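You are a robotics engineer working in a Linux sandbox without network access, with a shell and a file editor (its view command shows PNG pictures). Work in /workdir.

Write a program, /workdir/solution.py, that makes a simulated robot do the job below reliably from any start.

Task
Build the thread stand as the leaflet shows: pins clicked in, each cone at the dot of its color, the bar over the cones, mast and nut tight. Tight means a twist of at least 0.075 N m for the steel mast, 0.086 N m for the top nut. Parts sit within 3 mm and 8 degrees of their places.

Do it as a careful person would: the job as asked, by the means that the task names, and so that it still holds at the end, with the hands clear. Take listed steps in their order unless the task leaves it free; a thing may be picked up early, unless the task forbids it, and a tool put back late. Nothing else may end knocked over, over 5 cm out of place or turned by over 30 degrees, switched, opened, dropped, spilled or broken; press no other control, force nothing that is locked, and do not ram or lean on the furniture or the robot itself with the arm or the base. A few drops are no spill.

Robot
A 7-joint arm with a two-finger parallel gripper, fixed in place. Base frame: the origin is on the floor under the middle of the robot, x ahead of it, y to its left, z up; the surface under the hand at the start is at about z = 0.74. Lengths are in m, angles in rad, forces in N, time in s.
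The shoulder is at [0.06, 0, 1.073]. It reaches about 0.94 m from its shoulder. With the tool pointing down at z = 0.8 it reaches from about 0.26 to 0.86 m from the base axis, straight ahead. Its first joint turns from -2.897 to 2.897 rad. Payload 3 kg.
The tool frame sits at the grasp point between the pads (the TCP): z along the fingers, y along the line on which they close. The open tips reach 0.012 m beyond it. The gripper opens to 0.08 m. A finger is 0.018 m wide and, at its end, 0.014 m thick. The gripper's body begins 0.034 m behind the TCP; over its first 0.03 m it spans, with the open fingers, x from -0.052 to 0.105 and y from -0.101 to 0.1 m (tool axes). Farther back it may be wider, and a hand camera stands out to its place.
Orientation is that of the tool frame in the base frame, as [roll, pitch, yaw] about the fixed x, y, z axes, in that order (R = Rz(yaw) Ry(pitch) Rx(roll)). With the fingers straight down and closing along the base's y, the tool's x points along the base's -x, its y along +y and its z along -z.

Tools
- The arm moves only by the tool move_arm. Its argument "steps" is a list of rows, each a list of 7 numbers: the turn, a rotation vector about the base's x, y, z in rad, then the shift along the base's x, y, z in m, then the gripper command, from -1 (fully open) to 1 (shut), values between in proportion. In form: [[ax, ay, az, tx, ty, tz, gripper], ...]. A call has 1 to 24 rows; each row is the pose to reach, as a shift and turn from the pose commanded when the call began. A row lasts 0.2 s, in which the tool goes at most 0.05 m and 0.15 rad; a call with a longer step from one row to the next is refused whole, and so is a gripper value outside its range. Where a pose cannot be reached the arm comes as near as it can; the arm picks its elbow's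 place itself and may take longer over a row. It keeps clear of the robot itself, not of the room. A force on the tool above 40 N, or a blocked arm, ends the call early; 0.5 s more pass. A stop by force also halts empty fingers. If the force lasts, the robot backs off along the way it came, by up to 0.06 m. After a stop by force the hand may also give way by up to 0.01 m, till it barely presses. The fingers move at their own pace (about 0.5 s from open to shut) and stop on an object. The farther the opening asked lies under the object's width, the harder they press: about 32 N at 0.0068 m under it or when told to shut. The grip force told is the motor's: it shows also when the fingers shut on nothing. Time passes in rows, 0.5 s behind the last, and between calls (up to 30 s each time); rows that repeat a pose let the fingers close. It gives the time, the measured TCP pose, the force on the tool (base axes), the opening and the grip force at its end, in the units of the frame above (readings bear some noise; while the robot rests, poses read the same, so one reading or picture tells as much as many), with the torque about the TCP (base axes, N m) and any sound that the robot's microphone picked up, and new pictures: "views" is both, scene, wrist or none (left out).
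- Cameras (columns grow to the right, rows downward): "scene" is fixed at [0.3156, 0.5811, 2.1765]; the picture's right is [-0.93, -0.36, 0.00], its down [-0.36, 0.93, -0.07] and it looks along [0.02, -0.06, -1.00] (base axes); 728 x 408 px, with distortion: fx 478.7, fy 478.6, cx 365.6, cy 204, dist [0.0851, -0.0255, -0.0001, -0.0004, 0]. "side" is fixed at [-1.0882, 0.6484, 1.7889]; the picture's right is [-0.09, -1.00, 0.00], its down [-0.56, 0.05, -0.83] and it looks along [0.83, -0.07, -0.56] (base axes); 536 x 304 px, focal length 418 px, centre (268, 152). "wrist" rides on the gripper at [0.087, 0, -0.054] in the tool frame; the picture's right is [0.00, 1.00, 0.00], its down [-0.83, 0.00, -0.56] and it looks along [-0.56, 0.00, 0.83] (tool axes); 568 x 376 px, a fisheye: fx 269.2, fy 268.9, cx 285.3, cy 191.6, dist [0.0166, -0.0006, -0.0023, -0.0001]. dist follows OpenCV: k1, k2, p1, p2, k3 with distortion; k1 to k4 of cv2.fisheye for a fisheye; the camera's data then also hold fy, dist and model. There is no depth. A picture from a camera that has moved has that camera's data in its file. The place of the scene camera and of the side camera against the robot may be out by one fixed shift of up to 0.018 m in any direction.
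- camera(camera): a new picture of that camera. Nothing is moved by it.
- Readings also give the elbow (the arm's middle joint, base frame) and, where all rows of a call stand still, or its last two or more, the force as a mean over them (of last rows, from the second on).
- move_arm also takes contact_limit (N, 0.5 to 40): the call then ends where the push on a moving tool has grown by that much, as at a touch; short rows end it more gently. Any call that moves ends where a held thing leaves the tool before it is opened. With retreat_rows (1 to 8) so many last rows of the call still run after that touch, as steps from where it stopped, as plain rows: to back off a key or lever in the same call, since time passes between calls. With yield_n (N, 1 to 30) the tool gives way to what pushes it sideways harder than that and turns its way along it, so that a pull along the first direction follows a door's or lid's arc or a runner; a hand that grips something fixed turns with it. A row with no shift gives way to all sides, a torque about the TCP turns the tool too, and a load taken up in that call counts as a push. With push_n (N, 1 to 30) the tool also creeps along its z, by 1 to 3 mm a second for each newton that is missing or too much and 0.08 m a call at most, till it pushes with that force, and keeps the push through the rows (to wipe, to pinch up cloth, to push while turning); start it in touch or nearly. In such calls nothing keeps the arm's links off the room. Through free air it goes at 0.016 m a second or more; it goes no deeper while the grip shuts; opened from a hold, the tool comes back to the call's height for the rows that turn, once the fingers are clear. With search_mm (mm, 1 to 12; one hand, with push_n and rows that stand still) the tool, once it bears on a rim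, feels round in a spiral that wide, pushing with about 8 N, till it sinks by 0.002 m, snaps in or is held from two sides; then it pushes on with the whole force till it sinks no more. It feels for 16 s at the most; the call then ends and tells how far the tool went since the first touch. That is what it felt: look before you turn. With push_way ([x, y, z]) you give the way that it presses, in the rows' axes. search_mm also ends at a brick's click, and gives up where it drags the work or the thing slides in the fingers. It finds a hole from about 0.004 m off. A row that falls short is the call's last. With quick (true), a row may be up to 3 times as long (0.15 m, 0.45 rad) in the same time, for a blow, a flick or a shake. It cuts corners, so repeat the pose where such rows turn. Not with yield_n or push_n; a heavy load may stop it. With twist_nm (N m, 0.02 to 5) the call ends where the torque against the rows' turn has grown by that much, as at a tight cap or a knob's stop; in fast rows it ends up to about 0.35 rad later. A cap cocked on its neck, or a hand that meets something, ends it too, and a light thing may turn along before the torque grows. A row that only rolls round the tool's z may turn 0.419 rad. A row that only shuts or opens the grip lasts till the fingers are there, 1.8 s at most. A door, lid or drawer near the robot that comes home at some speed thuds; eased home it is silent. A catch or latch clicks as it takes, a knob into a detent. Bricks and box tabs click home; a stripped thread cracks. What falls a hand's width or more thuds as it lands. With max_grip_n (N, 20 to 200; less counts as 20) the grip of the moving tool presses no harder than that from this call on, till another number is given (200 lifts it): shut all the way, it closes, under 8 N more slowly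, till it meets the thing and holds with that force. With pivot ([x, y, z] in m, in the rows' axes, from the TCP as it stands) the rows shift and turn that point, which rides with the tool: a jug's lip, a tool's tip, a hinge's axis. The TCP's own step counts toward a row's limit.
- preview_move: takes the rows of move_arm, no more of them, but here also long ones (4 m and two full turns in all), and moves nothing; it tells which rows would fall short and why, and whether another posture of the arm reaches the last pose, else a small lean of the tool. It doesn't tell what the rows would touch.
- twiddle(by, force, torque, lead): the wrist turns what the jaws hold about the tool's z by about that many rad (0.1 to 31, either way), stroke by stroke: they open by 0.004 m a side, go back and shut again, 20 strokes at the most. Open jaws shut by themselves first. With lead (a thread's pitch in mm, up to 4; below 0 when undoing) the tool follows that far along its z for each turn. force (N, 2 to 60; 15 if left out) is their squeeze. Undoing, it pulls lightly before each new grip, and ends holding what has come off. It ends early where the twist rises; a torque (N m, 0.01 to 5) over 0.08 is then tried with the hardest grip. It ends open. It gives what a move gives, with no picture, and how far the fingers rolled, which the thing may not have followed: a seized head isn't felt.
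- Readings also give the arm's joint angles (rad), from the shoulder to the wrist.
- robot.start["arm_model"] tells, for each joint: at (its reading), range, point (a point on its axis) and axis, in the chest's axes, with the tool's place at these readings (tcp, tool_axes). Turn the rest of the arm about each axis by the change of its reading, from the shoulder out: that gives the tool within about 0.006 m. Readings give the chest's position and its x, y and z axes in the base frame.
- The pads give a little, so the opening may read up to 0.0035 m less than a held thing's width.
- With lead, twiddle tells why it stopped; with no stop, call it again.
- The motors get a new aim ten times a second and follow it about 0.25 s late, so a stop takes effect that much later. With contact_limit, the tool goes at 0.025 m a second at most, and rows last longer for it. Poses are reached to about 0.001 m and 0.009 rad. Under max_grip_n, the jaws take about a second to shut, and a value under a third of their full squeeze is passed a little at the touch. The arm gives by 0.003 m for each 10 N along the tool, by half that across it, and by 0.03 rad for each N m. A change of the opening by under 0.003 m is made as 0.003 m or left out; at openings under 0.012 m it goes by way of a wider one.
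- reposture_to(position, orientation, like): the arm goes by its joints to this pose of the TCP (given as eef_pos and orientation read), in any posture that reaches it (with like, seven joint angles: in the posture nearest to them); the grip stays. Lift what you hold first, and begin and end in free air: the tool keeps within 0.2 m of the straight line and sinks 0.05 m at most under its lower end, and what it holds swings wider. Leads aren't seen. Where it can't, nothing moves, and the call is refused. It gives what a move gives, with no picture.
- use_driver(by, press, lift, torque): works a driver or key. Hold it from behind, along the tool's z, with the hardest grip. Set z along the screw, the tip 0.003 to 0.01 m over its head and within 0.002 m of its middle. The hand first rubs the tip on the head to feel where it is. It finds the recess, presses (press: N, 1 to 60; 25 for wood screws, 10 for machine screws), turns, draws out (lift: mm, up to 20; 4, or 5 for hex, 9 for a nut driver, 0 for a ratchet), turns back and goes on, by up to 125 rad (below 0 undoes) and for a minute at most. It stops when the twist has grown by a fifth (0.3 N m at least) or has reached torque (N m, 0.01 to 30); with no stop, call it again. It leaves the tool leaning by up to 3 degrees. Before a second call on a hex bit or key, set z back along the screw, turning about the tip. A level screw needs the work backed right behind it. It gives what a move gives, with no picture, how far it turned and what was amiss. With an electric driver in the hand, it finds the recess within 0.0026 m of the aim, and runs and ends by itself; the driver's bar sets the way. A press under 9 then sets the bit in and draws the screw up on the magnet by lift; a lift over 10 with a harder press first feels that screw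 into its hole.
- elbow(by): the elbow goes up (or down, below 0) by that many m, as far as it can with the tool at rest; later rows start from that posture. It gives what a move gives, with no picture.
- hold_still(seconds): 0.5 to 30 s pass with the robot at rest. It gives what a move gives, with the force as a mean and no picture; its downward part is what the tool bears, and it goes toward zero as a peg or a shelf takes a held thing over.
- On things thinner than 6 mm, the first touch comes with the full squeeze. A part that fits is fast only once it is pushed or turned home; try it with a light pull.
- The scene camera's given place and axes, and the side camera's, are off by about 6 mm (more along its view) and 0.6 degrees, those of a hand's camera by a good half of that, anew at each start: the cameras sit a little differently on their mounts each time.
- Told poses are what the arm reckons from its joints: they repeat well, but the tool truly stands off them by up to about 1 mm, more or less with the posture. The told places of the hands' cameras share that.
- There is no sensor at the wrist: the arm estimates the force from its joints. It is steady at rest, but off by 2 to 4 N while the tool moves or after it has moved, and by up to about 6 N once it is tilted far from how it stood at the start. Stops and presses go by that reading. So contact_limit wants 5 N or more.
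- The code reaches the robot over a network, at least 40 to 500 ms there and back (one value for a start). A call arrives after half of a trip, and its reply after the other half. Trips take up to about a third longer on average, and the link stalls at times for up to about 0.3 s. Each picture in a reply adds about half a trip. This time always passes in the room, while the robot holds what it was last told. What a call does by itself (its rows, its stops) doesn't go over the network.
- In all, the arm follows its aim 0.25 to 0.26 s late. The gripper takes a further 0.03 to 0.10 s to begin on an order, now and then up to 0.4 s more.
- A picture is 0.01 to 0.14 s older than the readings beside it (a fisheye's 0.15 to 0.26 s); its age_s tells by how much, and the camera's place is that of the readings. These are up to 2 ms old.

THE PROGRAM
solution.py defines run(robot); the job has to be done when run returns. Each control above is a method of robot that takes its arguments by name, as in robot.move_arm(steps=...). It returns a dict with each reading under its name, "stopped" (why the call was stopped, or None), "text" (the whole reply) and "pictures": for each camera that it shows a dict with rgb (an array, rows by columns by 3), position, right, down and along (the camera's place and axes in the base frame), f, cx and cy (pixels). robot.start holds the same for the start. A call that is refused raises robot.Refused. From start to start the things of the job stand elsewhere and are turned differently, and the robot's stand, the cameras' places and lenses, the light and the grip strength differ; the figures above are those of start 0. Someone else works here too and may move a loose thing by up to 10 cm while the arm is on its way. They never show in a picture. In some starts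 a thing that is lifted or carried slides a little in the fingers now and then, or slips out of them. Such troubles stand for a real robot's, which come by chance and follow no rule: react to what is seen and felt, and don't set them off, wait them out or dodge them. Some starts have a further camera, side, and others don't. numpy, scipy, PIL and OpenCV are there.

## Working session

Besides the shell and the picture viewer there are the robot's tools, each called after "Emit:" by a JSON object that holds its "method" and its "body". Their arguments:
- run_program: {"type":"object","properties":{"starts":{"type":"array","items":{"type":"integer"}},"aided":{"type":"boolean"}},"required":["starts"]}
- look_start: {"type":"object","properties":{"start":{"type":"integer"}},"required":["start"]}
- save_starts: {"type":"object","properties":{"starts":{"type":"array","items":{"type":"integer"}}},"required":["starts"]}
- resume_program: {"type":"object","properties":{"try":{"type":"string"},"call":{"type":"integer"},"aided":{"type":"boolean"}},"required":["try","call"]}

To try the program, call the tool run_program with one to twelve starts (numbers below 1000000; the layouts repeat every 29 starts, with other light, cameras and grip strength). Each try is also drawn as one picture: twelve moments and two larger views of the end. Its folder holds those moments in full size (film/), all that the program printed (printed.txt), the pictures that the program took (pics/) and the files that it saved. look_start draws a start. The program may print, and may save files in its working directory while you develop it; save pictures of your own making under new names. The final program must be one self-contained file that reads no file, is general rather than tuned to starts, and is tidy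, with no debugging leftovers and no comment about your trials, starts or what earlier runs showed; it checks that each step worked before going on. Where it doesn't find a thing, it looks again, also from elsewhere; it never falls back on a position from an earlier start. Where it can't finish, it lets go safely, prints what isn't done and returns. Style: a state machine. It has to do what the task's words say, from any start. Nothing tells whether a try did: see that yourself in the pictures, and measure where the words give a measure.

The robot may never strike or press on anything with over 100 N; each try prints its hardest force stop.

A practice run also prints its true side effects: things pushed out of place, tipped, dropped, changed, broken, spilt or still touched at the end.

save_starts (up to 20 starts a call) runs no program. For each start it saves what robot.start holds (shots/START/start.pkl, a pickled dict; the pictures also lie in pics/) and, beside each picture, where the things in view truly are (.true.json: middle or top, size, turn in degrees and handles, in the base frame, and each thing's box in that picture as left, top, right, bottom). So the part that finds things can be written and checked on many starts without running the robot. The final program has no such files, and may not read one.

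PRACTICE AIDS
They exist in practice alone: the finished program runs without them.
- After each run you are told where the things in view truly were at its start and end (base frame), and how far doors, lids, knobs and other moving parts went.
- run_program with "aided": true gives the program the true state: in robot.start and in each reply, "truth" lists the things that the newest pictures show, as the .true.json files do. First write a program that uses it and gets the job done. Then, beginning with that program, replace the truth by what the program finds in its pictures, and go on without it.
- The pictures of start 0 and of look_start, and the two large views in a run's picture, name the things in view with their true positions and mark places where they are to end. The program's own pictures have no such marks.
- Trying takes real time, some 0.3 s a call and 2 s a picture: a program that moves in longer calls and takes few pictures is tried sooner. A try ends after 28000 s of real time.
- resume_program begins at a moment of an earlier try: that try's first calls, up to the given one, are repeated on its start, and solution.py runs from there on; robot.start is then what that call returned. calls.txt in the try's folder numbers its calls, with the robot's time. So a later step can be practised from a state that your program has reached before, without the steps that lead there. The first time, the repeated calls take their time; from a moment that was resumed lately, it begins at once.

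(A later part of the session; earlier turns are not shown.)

Emit:
{"method": "run_program", "body": {"starts": [217,218,219,221,223,224,225,227,229,244]}}

```text
start 217: the program ran to its end; ended at 1867 s after 629 calls; force stops 0; side effects: none; picture: runs/051_start217/film.png
truly, at the start (base frame, m): thread stand base middle [0.448, 0.335, 0.754], turned -48.0 degrees; felt pad middle [0.132, 0.495, 0.744], turned -124.0 degrees; cone holder middle [0.569, 0.453, 0.756], turned -82.0 degrees; yellow thread cone middle [0.731, 0.053, 0.796], turned -127.0 degrees; felt pad middle [0.24, 0.478, 0.744], turned -95.0 degrees; cone holder middle [0.346, 0.293, 0.756], turned -93.0 degrees; green thread cone middle [0.627, 0.143, 0.796], turned -70.0 degrees; felt pad middle [0.415, 0.75, 0.744], turned 92.0 degrees; cone holder middle [0.196, 0.391, 0.756], turned -111.0 degrees; red thread cone middle [0.557, 0.098, 0.796], turned 34.0 degrees; felt pad middle [0.181, 0.724, 0.744], turned 138.0 degrees; cone holder middle [0.599, 0.393, 0.756], turned 137.0 degrees; blue thread cone middle [0.692, 0.26, 0.796], turned -16.0 degrees; thread guide bar middle [0.319, 0.233, 0.745], turned -47.0 degrees; spool pin middle [0.454, 0.571, 0.788], turned -31.0 degrees; spool pin middle [0.418, 0.593, 0.788], turned -31.0 degrees
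truly, at the end (base frame, m): thread stand base middle [0.448, 0.334, 0.754], turned -48.0 degrees; felt pad middle [0.364, 0.427, 0.758], turned -142.0 degrees; cone holder middle [0.485, 0.294, 0.778], turned -139.0 degrees; yellow thread cone middle [0.364, 0.426, 0.818], turned -105.0 degrees; felt pad middle [0.485, 0.294, 0.758], turned 148.0 degrees; cone holder middle [0.364, 0.426, 0.778], turned -53.0 degrees; green thread cone middle [0.411, 0.374, 0.818], turned -58.0 degrees; felt pad middle [0.533, 0.242, 0.758], turned 163.0 degrees; cone holder middle [0.41, 0.375, 0.778], turned -150.0 degrees; red thread cone middle [0.486, 0.293, 0.818], turned -33.0 degrees; felt pad middle [0.411, 0.375, 0.758], turned 120.0 degrees; cone holder middle [0.533, 0.242, 0.778], turned 77.0 degrees; blue thread cone middle [0.532, 0.242, 0.818], turned -63.0 degrees; thread guide bar middle [0.448, 0.334, 0.964], turned -44.0 degrees; spool pin middle [0.485, 0.294, 0.787], turned 7.0 degrees; spool pin middle [0.364, 0.427, 0.787], turned -81.0 degrees
carry: the pad has slid in the fingers
carry: the pad has slid in the fingers
pick: the holder is no longer where it was
The stand is built.

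start 218: the program ran to its end; ended at 3569 s after 1105 calls; force stops 1, the hardest at 40 N; side effects: ts nut on the floor; picture: runs/051_start218/film.png
truly, at the start (base frame, m): thread stand base middle [0.505, 0.317, 0.754], turned -45.0 degrees; felt pad middle [0.269, 0.436, 0.744], turned 61.0 degrees; cone holder middle [0.318, 0.374, 0.756], turned -126.0 degrees; yellow thread cone middle [0.713, 0.068, 0.796], turned 110.0 degrees; felt pad middle [0.15, 0.646, 0.744], turned -18.0 degrees; cone holder middle [0.202, 0.499, 0.756], turned -35.0 degrees; green thread cone middle [0.635, 0.126, 0.796], turned 105.0 degrees; felt pad middle [0.366, 0.508, 0.744], turned 9.0 degrees; cone holder middle [0.456, 0.213, 0.756], turned -39.0 degrees; red thread cone middle [0.556, 0.035, 0.796], turned -103.0 degrees; felt pad middle [0.313, 0.768, 0.744], turned -45.0 degrees; cone holder middle [0.649, 0.405, 0.756], turned 121.0 degrees; blue thread cone middle [0.755, 0.324, 0.796], turned 63.0 degrees; thread guide bar middle [0.359, 0.217, 0.745], turned -39.0 degrees; spool pin middle [0.465, 0.547, 0.788], turned -60.0 degrees; spool pin middle [0.444, 0.583, 0.788], turned -60.0 degrees
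truly, at the end (base frame, m): thread stand base middle [0.505, 0.317, 0.754], turned -45.0 degrees; felt pad middle [0.417, 0.405, 0.758], turned 66.0 degrees; cone holder middle [0.593, 0.228, 0.778], turned 159.0 degrees; yellow thread cone middle [0.417, 0.405, 0.818], turned -155.0 degrees; felt pad middle [0.544, 0.278, 0.758], turned -23.0 degrees; cone holder middle [0.544, 0.278, 0.778], turned 179.0 degrees; green thread cone middle [0.467, 0.356, 0.818], turned 90.0 degrees; felt pad middle [0.466, 0.356, 0.758], turned 31.0 degrees; cone holder middle [0.417, 0.405, 0.778], turned 17.0 degrees; red thread cone middle [0.544, 0.279, 0.818], turned 152.0 degrees; felt pad middle [0.593, 0.228, 0.758], turned 58.0 degrees; cone holder middle [0.466, 0.356, 0.778], turned 128.0 degrees; blue thread cone middle [0.593, 0.229, 0.818], turned 9.0 degrees; thread guide bar middle [0.505, 0.316, 0.964], turned 135.0 degrees; spool pin middle [0.544, 0.278, 0.787], turned -58.0 degrees; spool pin middle [0.466, 0.356, 0.786], turned -52.0 degrees
pick: the pad is no longer where it was
carry: the nut slipped out of the fingers
fit: the nut did not find its place
fit: the nut did not find its place
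fit: the nut did not find its place
fit: the nut did not find its place
fit: the nut did not find its place
fit: the nut did not find its place
fit: the nut did not find its place
fit: the nut did not find its place
fit: the nut did not find its place
fit: the nut did not find its place
survey: stopped on the way (stopped in row 6: the arm was blocked (arm near the robot's body); the commanded pose is now the measured one)
fit: the nut did not find its place
fit: the nut did not find its place
Not done: 1 x nut

start 219: the program ran to its end; ended at 1692 s after 566 calls; force stops 0; side effects: none; picture: runs/051_start219/film.png
truly, at the start (base frame, m): thread stand base middle [0.593, 0.318, 0.754], turned -41.0 degrees; felt pad middle [0.273, 0.473, 0.744], turned -52.0 degrees; cone holder middle [0.357, 0.465, 0.756], turned 40.0 degrees; yellow thread cone middle [0.823, 0.004, 0.796], turned -33.0 degrees; felt pad middle [0.207, 0.666, 0.744], turned 52.0 degrees; cone holder middle [0.761, 0.199, 0.756], turned -124.0 degrees; green thread cone middle [0.791, 0.134, 0.796], turned 32.0 degrees; felt pad middle [0.565, 0.539, 0.744], turned -136.0 degrees; cone holder middle [0.606, 0.479, 0.756], turned 116.0 degrees; red thread cone middle [0.706, 0.067, 0.796], turned 94.0 degrees; felt pad middle [0.274, 0.603, 0.744], turned -127.0 degrees; cone holder middle [0.375, 0.387, 0.756], turned -7.0 degrees; blue thread cone middle [0.852, 0.233, 0.796], turned -108.0 degrees; thread guide bar middle [0.469, 0.209, 0.745], turned -50.0 degrees; spool pin middle [0.507, 0.599, 0.788], turned -27.0 degrees; spool pin middle [0.47, 0.618, 0.788], turned -27.0 degrees
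truly, at the end (base frame, m): thread stand base middle [0.593, 0.318, 0.754], turned -41.0 degrees; felt pad middle [0.688, 0.236, 0.758], turned 137.0 degrees; cone holder middle [0.634, 0.282, 0.778], turned -61.0 degrees; yellow thread cone middle [0.499, 0.399, 0.818], turned -4.0 degrees; felt pad middle [0.551, 0.355, 0.758], turned 44.0 degrees; cone holder middle [0.551, 0.355, 0.778], turned 176.0 degrees; green thread cone middle [0.551, 0.355, 0.818], turned 20.0 degrees; felt pad middle [0.634, 0.282, 0.758], turned -137.0 degrees; cone holder middle [0.498, 0.4, 0.778], turned -155.0 degrees; red thread cone middle [0.635, 0.282, 0.818], turned 13.0 degrees; felt pad middle [0.498, 0.401, 0.758], turned -89.0 degrees; cone holder middle [0.687, 0.236, 0.778], turned -152.0 degrees; blue thread cone middle [0.688, 0.235, 0.818], turned -39.0 degrees; thread guide bar middle [0.593, 0.319, 0.964], turned 141.0 degrees; spool pin middle [0.551, 0.354, 0.787], turned 93.0 degrees; spool pin middle [0.498, 0.4, 0.787], turned -68.0 degrees
inspect: the pad is no longer where it was
The stand is built.

start 221: the program ran to its end; ended at 1864 s after 657 calls; force stops 0; side effects: none; picture: runs/051_start221/film.png
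truly, at the start (base frame, m): thread stand base middle [0.669, -0.017, 0.754], turned 63.0 degrees; felt pad middle [0.401, 0.431, 0.744], turned 154.0 degrees; cone holder middle [0.349, 0.338, 0.756], turned -27.0 degrees; yellow thread cone middle [0.569, -0.317, 0.796], turned -1.0 degrees; felt pad middle [0.547, 0.428, 0.744], turned -87.0 degrees; cone holder middle [0.496, -0.077, 0.756], turned -168.0 degrees; green thread cone middle [0.569, -0.241, 0.796], turned -96.0 degrees; felt pad middle [0.479, 0.046, 0.744], turned 21.0 degrees; cone holder middle [0.415, 0.183, 0.756], turned 171.0 degrees; red thread cone middle [0.405, -0.278, 0.796], turned -9.0 degrees; felt pad middle [0.502, 0.25, 0.744], turned 76.0 degrees; cone holder middle [0.481, -0.157, 0.756], turned 20.0 degrees; blue thread cone middle [0.756, -0.24, 0.796], turned 66.0 degrees; thread guide bar middle [0.414, -0.009, 0.745], turned -90.0 degrees; spool pin middle [0.725, 0.234, 0.788], turned -100.0 degrees; spool pin middle [0.732, 0.275, 0.788], turned -100.0 degrees
truly, at the end (base frame, m): thread stand base middle [0.669, -0.017, 0.754], turned 63.0 degrees; felt pad middle [0.726, 0.094, 0.758], turned 77.0 degrees; cone holder middle [0.645, -0.067, 0.778], turned -163.0 degrees; yellow thread cone middle [0.613, -0.131, 0.818], turned 43.0 degrees; felt pad middle [0.613, -0.129, 0.758], turned -124.0 degrees; cone holder middle [0.726, 0.094, 0.778], turned -164.0 degrees; green thread cone middle [0.646, -0.068, 0.818], turned 137.0 degrees; felt pad middle [0.694, 0.031, 0.758], turned 104.0 degrees; cone holder middle [0.694, 0.032, 0.778], turned -176.0 degrees; red thread cone middle [0.695, 0.031, 0.818], turned 14.0 degrees; felt pad middle [0.645, -0.067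, 0.758], turned -70.0 degrees; cone holder middle [0.613, -0.13, 0.778], turned 113.0 degrees; blue thread cone middle [0.726, 0.095, 0.818], turned 90.0 degrees; thread guide bar middle [0.669, -0.017, 0.964], turned -119.0 degrees; spool pin middle [0.694, 0.032, 0.787], turned -49.0 degrees; spool pin middle [0.644, -0.067, 0.787], turned 138.0 degrees
inspect: the pad is no longer where it was
verify: the nut does not show in its place
verify: the nut does not show in its place
The stand is built.

start 223: the program ran to its end; ended at 1936 s after 598 calls; force stops 1, the hardest at 40 N; side effects: none; picture: runs/051_start223/film.png
truly, at the start (base frame, m): thread stand base middle [0.657, 0.398, 0.754], turned 135.0 degrees; felt pad middle [0.563, 0.269, 0.744], turned 53.0 degrees; cone holder middle [0.294, 0.424, 0.756], turned -88.0 degrees; yellow thread cone middle [0.788, 0.065, 0.796], turned 20.0 degrees; felt pad middle [0.142, 0.525, 0.744], turned 156.0 degrees; cone holder middle [0.385, 0.466, 0.756], turned 36.0 degrees; green thread cone middle [0.728, 0.186, 0.796], turned -49.0 degrees; felt pad middle [0.467, 0.391, 0.744], turned 54.0 degrees; cone holder middle [0.49, 0.29, 0.756], turned 118.0 degrees; red thread cone middle [0.601, 0.088, 0.796], turned -69.0 degrees; felt pad middle [0.218, 0.653, 0.744], turned -150.0 degrees; cone holder middle [0.598, 0.193, 0.756], turned -150.0 degrees; blue thread cone middle [0.812, 0.213, 0.796], turned 61.0 degrees; thread guide bar middle [0.441, 0.235, 0.745], turned -50.0 degrees; spool pin middle [0.452, 0.598, 0.788], turned -50.0 degrees; spool pin middle [0.425, 0.63, 0.788], turned -50.0 degrees
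truly, at the end (base frame, m): thread stand base middle [0.657, 0.398, 0.754], turned 135.0 degrees; felt pad middle [0.696, 0.36, 0.758], turned -21.0 degrees; cone holder middle [0.746, 0.31, 0.778], turned 106.0 degrees; yellow thread cone middle [0.746, 0.31, 0.818], turned 15.0 degrees; felt pad middle [0.745, 0.309, 0.758], turned -32.0 degrees; cone holder middle [0.696, 0.359, 0.778], turned -19.0 degrees; green thread cone middle [0.696, 0.359, 0.818], turned -23.0 degrees; felt pad middle [0.618, 0.437, 0.758], turned 56.0 degrees; cone holder middle [0.617, 0.437, 0.778], turned 153.0 degrees; red thread cone middle [0.618, 0.437, 0.818], turned 6.0 degrees; felt pad middle [0.568, 0.487, 0.758], turned -127.0 degrees; cone holder middle [0.568, 0.486, 0.778], turned -105.0 degrees; blue thread cone middle [0.569, 0.487, 0.818], turned 36.0 degrees; thread guide bar middle [0.657, 0.398, 0.964], turned 139.0 degrees; spool pin middle [0.745, 0.31, 0.787], turned 153.0 degrees; spool pin middle [0.695, 0.359, 0.787], turned -84.0 degrees
pick: the pad is no longer where it was
The stand is built.

start 224: the program ran to its end; ended at 2643 s after 756 calls; force stops 0; side effects: none; picture: runs/051_start224/film.png
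truly, at the start (base frame, m): thread stand base middle [0.473, 0.455, 0.754], turned -50.0 degrees; felt pad middle [0.456, 0.711, 0.744], turned -5.0 degrees; cone holder middle [0.116, 0.537, 0.756], turned -1.0 degrees; yellow thread cone middle [0.754, 0.09, 0.796], turned -141.0 degrees; felt pad middle [0.139, 0.684, 0.744], turned 69.0 degrees; cone holder middle [0.312, 0.456, 0.756], turned 171.0 degrees; green thread cone middle [0.635, 0.212, 0.796], turned 42.0 degrees; felt pad middle [0.547, 0.607, 0.744], turned -6.0 degrees; cone holder middle [0.255, 0.533, 0.756], turned 164.0 degrees; red thread cone middle [0.547, 0.18, 0.796], turned -52.0 degrees; felt pad middle [0.033, 0.714, 0.744], turned -108.0 degrees; cone holder middle [0.417, 0.332, 0.756], turned -124.0 degrees; blue thread cone middle [0.68, 0.304, 0.796], turned -121.0 degrees; thread guide bar middle [0.336, 0.311, 0.745], turned 131.0 degrees; spool pin middle [0.33, 0.688, 0.788], turned -43.0 degrees; spool pin middle [0.3, 0.717, 0.788], turned -43.0 degrees
truly, at the end (base frame, m): thread stand base middle [0.473, 0.455, 0.754], turned -50.0 degrees; felt pad middle [0.488, 0.796, 0.744], turned -5.0 degrees; cone holder middle [0.116, 0.537, 0.756], turned -1.0 degrees; yellow thread cone middle [0.754, 0.09, 0.796], turned -141.0 degrees; felt pad middle [0.509, 0.412, 0.758], turned -11.0 degrees; cone holder middle [0.312, 0.456, 0.756], turned 171.0 degrees; green thread cone middle [0.635, 0.212, 0.796], turned 42.0 degrees; felt pad middle [0.392, 0.55, 0.758], turned -75.0 degrees; cone holder middle [0.255, 0.533, 0.756], turned 164.0 degrees; red thread cone middle [0.547, 0.18, 0.796], turned -52.0 degrees; felt pad middle [0.437, 0.496, 0.758], turned -58.0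 degrees; cone holder middle [0.417, 0.332, 0.756], turned -124.0 degrees; blue thread cone middle [0.68, 0.304, 0.796], turned -121.0 degrees; thread guide bar middle [0.336, 0.311, 0.745], turned 131.0 degrees; spool pin middle [0.437, 0.496, 0.787], turned 66.0 degrees; spool pin middle [0.508, 0.412, 0.787], turned 7.0 degrees
inspect: the pad is no longer where it was
choose: the hand has no room to take a pad to its place
choose: the hand has no room to take a pad to its place
choose: the hand has no room to take a pad to its place
choose: the hand has no room to take a pad to its place
choose: the hand has no room to take a pad to its place
choose: the hand has no room to take a pad to its place
choose: the hand has no room to take a pad to its place
choose: the hand has no room to take a pad to its place
choose: the hand has no room to take a pad to its place
choose: the hand has no room to take a pad to its place
choose: the hand has no room to take a pad to its place
choose: the hand has no room to take a pad to its place
choose: the hand has no room to take a pad to its place
Not done: 1 x pad, 4 x holder, 4 x cone, 1 x bar, 1 x nut

start 225: the program ran to its end; ended at 1920 s after 638 calls; force stops 0; side effects: none; picture: runs/051_start225/film.png
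truly, at the start (base frame, m): thread stand base middle [0.577, 0.363, 0.754], turned -42.0 degrees; felt pad middle [0.23, 0.522, 0.744], turned -40.0 degrees; cone holder middle [0.391, 0.311, 0.756], turned 146.0 degrees; yellow thread cone middle [0.815, 0.019, 0.796], turned 159.0 degrees; felt pad middle [0.129, 0.624, 0.744], turned 178.0 degrees; cone holder middle [0.244, 0.405, 0.756], turned -17.0 degrees; green thread cone middle [0.712, 0.147, 0.796], turned -173.0 degrees; felt pad middle [0.52, 0.649, 0.744], turned 113.0 degrees; cone holder middle [0.623, 0.498, 0.756], turned -104.0 degrees; red thread cone middle [0.6, 0.168, 0.796], turned 63.0 degrees; felt pad middle [0.367, 0.487, 0.744], turned 54.0 degrees; cone holder middle [0.627, 0.012, 0.756], turned 161.0 degrees; blue thread cone middle [0.793, 0.188, 0.796], turned -119.0 degrees; thread guide bar middle [0.413, 0.219, 0.745], turned -46.0 degrees; spool pin middle [0.456, 0.562, 0.788], turned -45.0 degrees; spool pin middle [0.427, 0.592, 0.788], turned -45.0 degrees
truly, at the end (base frame, m): thread stand base middle [0.576, 0.363, 0.754], turned -42.0 degrees; felt pad middle [0.67, 0.279, 0.758], turned 142.0 degrees; cone holder middle [0.535, 0.399, 0.778], turned -158.0 degrees; yellow thread cone middle [0.483, 0.446, 0.818], turned -156.0 degrees; felt pad middle [0.617, 0.326, 0.758], turned 144.0 degrees; cone holder middle [0.67, 0.279, 0.778], turned 160.0 degrees; green thread cone middle [0.535, 0.399, 0.818], turned 126.0 degrees; felt pad middle [0.484, 0.446, 0.758], turned -18.0 degrees; cone holder middle [0.483, 0.446, 0.778], turned -56.0 degrees; red thread cone middle [0.617, 0.326, 0.818], turned 21.0 degrees; felt pad middle [0.535, 0.4, 0.758], turned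 114.0 degrees; cone holder middle [0.617, 0.325, 0.778], turned -52.0 degrees; blue thread cone middle [0.669, 0.28, 0.818], turned -131.0 degrees; thread guide bar middle [0.576, 0.362, 0.964], turned 140.0 degrees; spool pin middle [0.617, 0.326, 0.787], turned 10.0 degrees; spool pin middle [0.483, 0.446, 0.787], turned -87.0 degrees
carry: the pin slipped out of the fingers
pick: the pad slipped out of the fingers
inspect: the pad is no longer where it was
The stand is built.

start 227: the program ran to its end; ended at 1533 s after 536 calls; force stops 0; side effects: none; picture: runs/051_start227/film.png
truly, at the start (base frame, m): thread stand base middle [0.573, 0.238, 0.754], turned -43.0 degrees; felt pad middle [0.338, 0.276, 0.744], turned -58.0 degrees; cone holder middle [0.459, 0.037, 0.756], turned -54.0 degrees; yellow thread cone middle [0.904, -0.07, 0.796], turned -172.0 degrees; felt pad middle [0.285, 0.396, 0.744], turned -55.0 degrees; cone holder middle [0.373, 0.49, 0.756], turned -164.0 degrees; green thread cone middle [0.737, 0.046, 0.796], turned -58.0 degrees; felt pad middle [0.616, 0.371, 0.744], turned 40.0 degrees; cone holder middle [0.444, 0.411, 0.756], turned 168.0 degrees; red thread cone middle [0.671, -0.003, 0.796], turned 143.0 degrees; felt pad middle [0.196, 0.513, 0.744], turned 63.0 degrees; cone holder middle [0.801, 0.129, 0.756], turned 62.0 degrees; blue thread cone middle [0.767, 0.209, 0.796], turned -32.0 degrees; thread guide bar middle [0.46, 0.13, 0.745], turned -39.0 degrees; spool pin middle [0.449, 0.516, 0.788], turned -44.0 degrees; spool pin middle [0.419, 0.546, 0.788], turned -44.0 degrees
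truly, at the end (base frame, m): thread stand base middle [0.573, 0.238, 0.754], turned -43.0 degrees; felt pad middle [0.613, 0.2, 0.758], turned 168.0 degrees; cone holder middle [0.663, 0.153, 0.778], turned -127.0 degrees; yellow thread cone middle [0.482, 0.325, 0.818], turned 175.0 degrees; felt pad middle [0.482, 0.325, 0.758], turned -69.0 degrees; cone holder middle [0.533, 0.276, 0.778], turned -128.0 degrees; green thread cone middle [0.533, 0.276, 0.818], turned -2.0 degrees; felt pad middle [0.663, 0.153, 0.758], turned -33.0 degrees; cone holder middle [0.613, 0.2, 0.778], turned 35.0 degrees; red thread cone middle [0.614, 0.2, 0.818], turned 50.0 degrees; felt pad middle [0.533, 0.276, 0.758], turned 49.0 degrees; cone holder middle [0.482, 0.324, 0.778], turned 68.0 degrees; blue thread cone middle [0.663, 0.153, 0.818], turned -76.0 degrees; thread guide bar middle [0.573, 0.238, 0.964], turned 134.0 degrees; spool pin middle [0.664, 0.152, 0.787], turned -127.0 degrees; spool pin middle [0.533, 0.276, 0.787], turned -60.0 degrees
The stand is built.

start 229: the program ran to its end; ended at 1893 s after 637 calls; force stops 0; side effects: none; picture: runs/051_start229/film.png
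truly, at the start (base frame, m): thread stand base middle [0.488, 0.276, 0.754], turned -45.0 degrees; felt pad middle [0.195, 0.316, 0.744], turned -35.0 degrees; cone holder middle [0.618, 0.286, 0.756], turned -131.0 degrees; yellow thread cone middle [0.713, -0.026, 0.796], turned -10.0 degrees; felt pad middle [0.234, 0.727, 0.744], turned 102.0 degrees; cone holder middle [0.664, 0.25, 0.756], turned 146.0 degrees; green thread cone middle [0.637, 0.07, 0.796], turned -30.0 degrees; felt pad middle [0.321, 0.423, 0.744], turned -53.0 degrees; cone holder middle [0.485, 0.12, 0.756], turned -167.0 degrees; red thread cone middle [0.535, -0.022, 0.796], turned 14.0 degrees; felt pad middle [0.201, 0.502, 0.744], turned -50.0 degrees; cone holder middle [0.379, 0.208, 0.756], turned -173.0 degrees; blue thread cone middle [0.709, 0.153, 0.796], turned -103.0 degrees; thread guide bar middle [0.344, 0.163, 0.745], turned -43.0 degrees; spool pin middle [0.439, 0.555, 0.788], turned -41.0 degrees; spool pin middle [0.407, 0.582, 0.788], turned -41.0 degrees
truly, at the end (base frame, m): thread stand base middle [0.488, 0.276, 0.754], turned -45.0 degrees; felt pad middle [0.577, 0.187, 0.758], turned 140.0 degrees; cone holder middle [0.576, 0.187, 0.778], turned 142.0 degrees; yellow thread cone middle [0.399, 0.364, 0.818], turned 64.0 degrees; felt pad middle [0.399, 0.365, 0.758], turned 28.0 degrees; cone holder middle [0.399, 0.364, 0.778], turned -29.0 degrees; green thread cone middle [0.448, 0.315, 0.818], turned -5.0 degrees; felt pad middle [0.527, 0.237, 0.758], turned -169.0 degrees; cone holder middle [0.527, 0.237, 0.778], turned -79.0 degrees; red thread cone middle [0.528, 0.237, 0.818], turned 3.0 degrees; felt pad middle [0.449, 0.314, 0.758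], turned -45.0 degrees; cone holder middle [0.448, 0.315, 0.778], turned -98.0 degrees; blue thread cone middle [0.577, 0.188, 0.818], turned -109.0 degrees; thread guide bar middle [0.487, 0.275, 0.964], turned 133.0 degrees; spool pin middle [0.527, 0.237, 0.787], turned -154.0 degrees; steel mast middle [0.488, 0.276, 0.866], turned -75.0 degrees
carry: the holder slipped out of the fingers
pick: the cone slipped out of the fingers
The stand is built.

start 244: the program ran to its end; ended at 1780 s after 629 calls; force stops 0; side effects: none; picture: runs/051_start244/film.png
truly, at the start (base frame, m): thread stand base middle [0.412, 0.396, 0.754], turned -37.0 degrees; felt pad middle [0.137, 0.468, 0.744], turned 64.0 degrees; cone holder middle [0.509, 0.471, 0.756], turned -90.0 degrees; yellow thread cone middle [0.758, 0.077, 0.796], turned -159.0 degrees; felt pad middle [0.041, 0.707, 0.744], turned -172.0 degrees; cone holder middle [0.612, 0.383, 0.756], turned 3.0 degrees; green thread cone middle [0.585, 0.254, 0.796], turned 6.0 degrees; felt pad middle [0.074, 0.586, 0.744], turned -53.0 degrees; cone holder middle [0.299, 0.597, 0.756], turned 111.0 degrees; red thread cone middle [0.523, 0.187, 0.796], turned -123.0 degrees; felt pad middle [0.208, 0.547, 0.744], turned -133.0 degrees; cone holder middle [0.458, 0.564, 0.756], turned -15.0 degrees; blue thread cone middle [0.743, 0.355, 0.796], turned -117.0 degrees; thread guide bar middle [0.282, 0.308, 0.745], turned -52.0 degrees; spool pin middle [0.409, 0.625, 0.788], turned -50.0 degrees; spool pin middle [0.382, 0.657, 0.788], turned -50.0 degrees
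truly, at the end (base frame, m): thread stand base middle [0.411, 0.396, 0.754], turned -37.0 degrees; felt pad middle [0.511, 0.321, 0.758], turned -143.0 degrees; cone holder middle [0.511, 0.321, 0.778], turned -167.0 degrees; yellow thread cone middle [0.311, 0.472, 0.818], turned -87.0 degrees; felt pad middle [0.455, 0.364, 0.758], turned -180.0 degrees; cone holder middle [0.311, 0.471, 0.778], turned 66.0 degrees; green thread cone middle [0.367, 0.43, 0.818], turned 69.0 degrees; felt pad middle [0.311, 0.471, 0.758], turned -62.0 degrees; cone holder middle [0.455, 0.364, 0.778], turned 153.0 degrees; red thread cone middle [0.455, 0.364, 0.818], turned -170.0 degrees; felt pad middle [0.367, 0.429, 0.758], turned -111.0 degrees; cone holder middle [0.367, 0.43, 0.778], turned -11.0 degrees; blue thread cone middle [0.511, 0.322, 0.818], turned -54.0 degrees; thread guide bar middle [0.411, 0.396, 0.964], turned 139.0 degrees; spool pin middle [0.455, 0.363, 0.787], turned -16.0 degrees; spool pin middle [0.367, 0.429, 0.787], turned -44.0 degrees
pick: the nut is no longer where it was
The stand is built.
```

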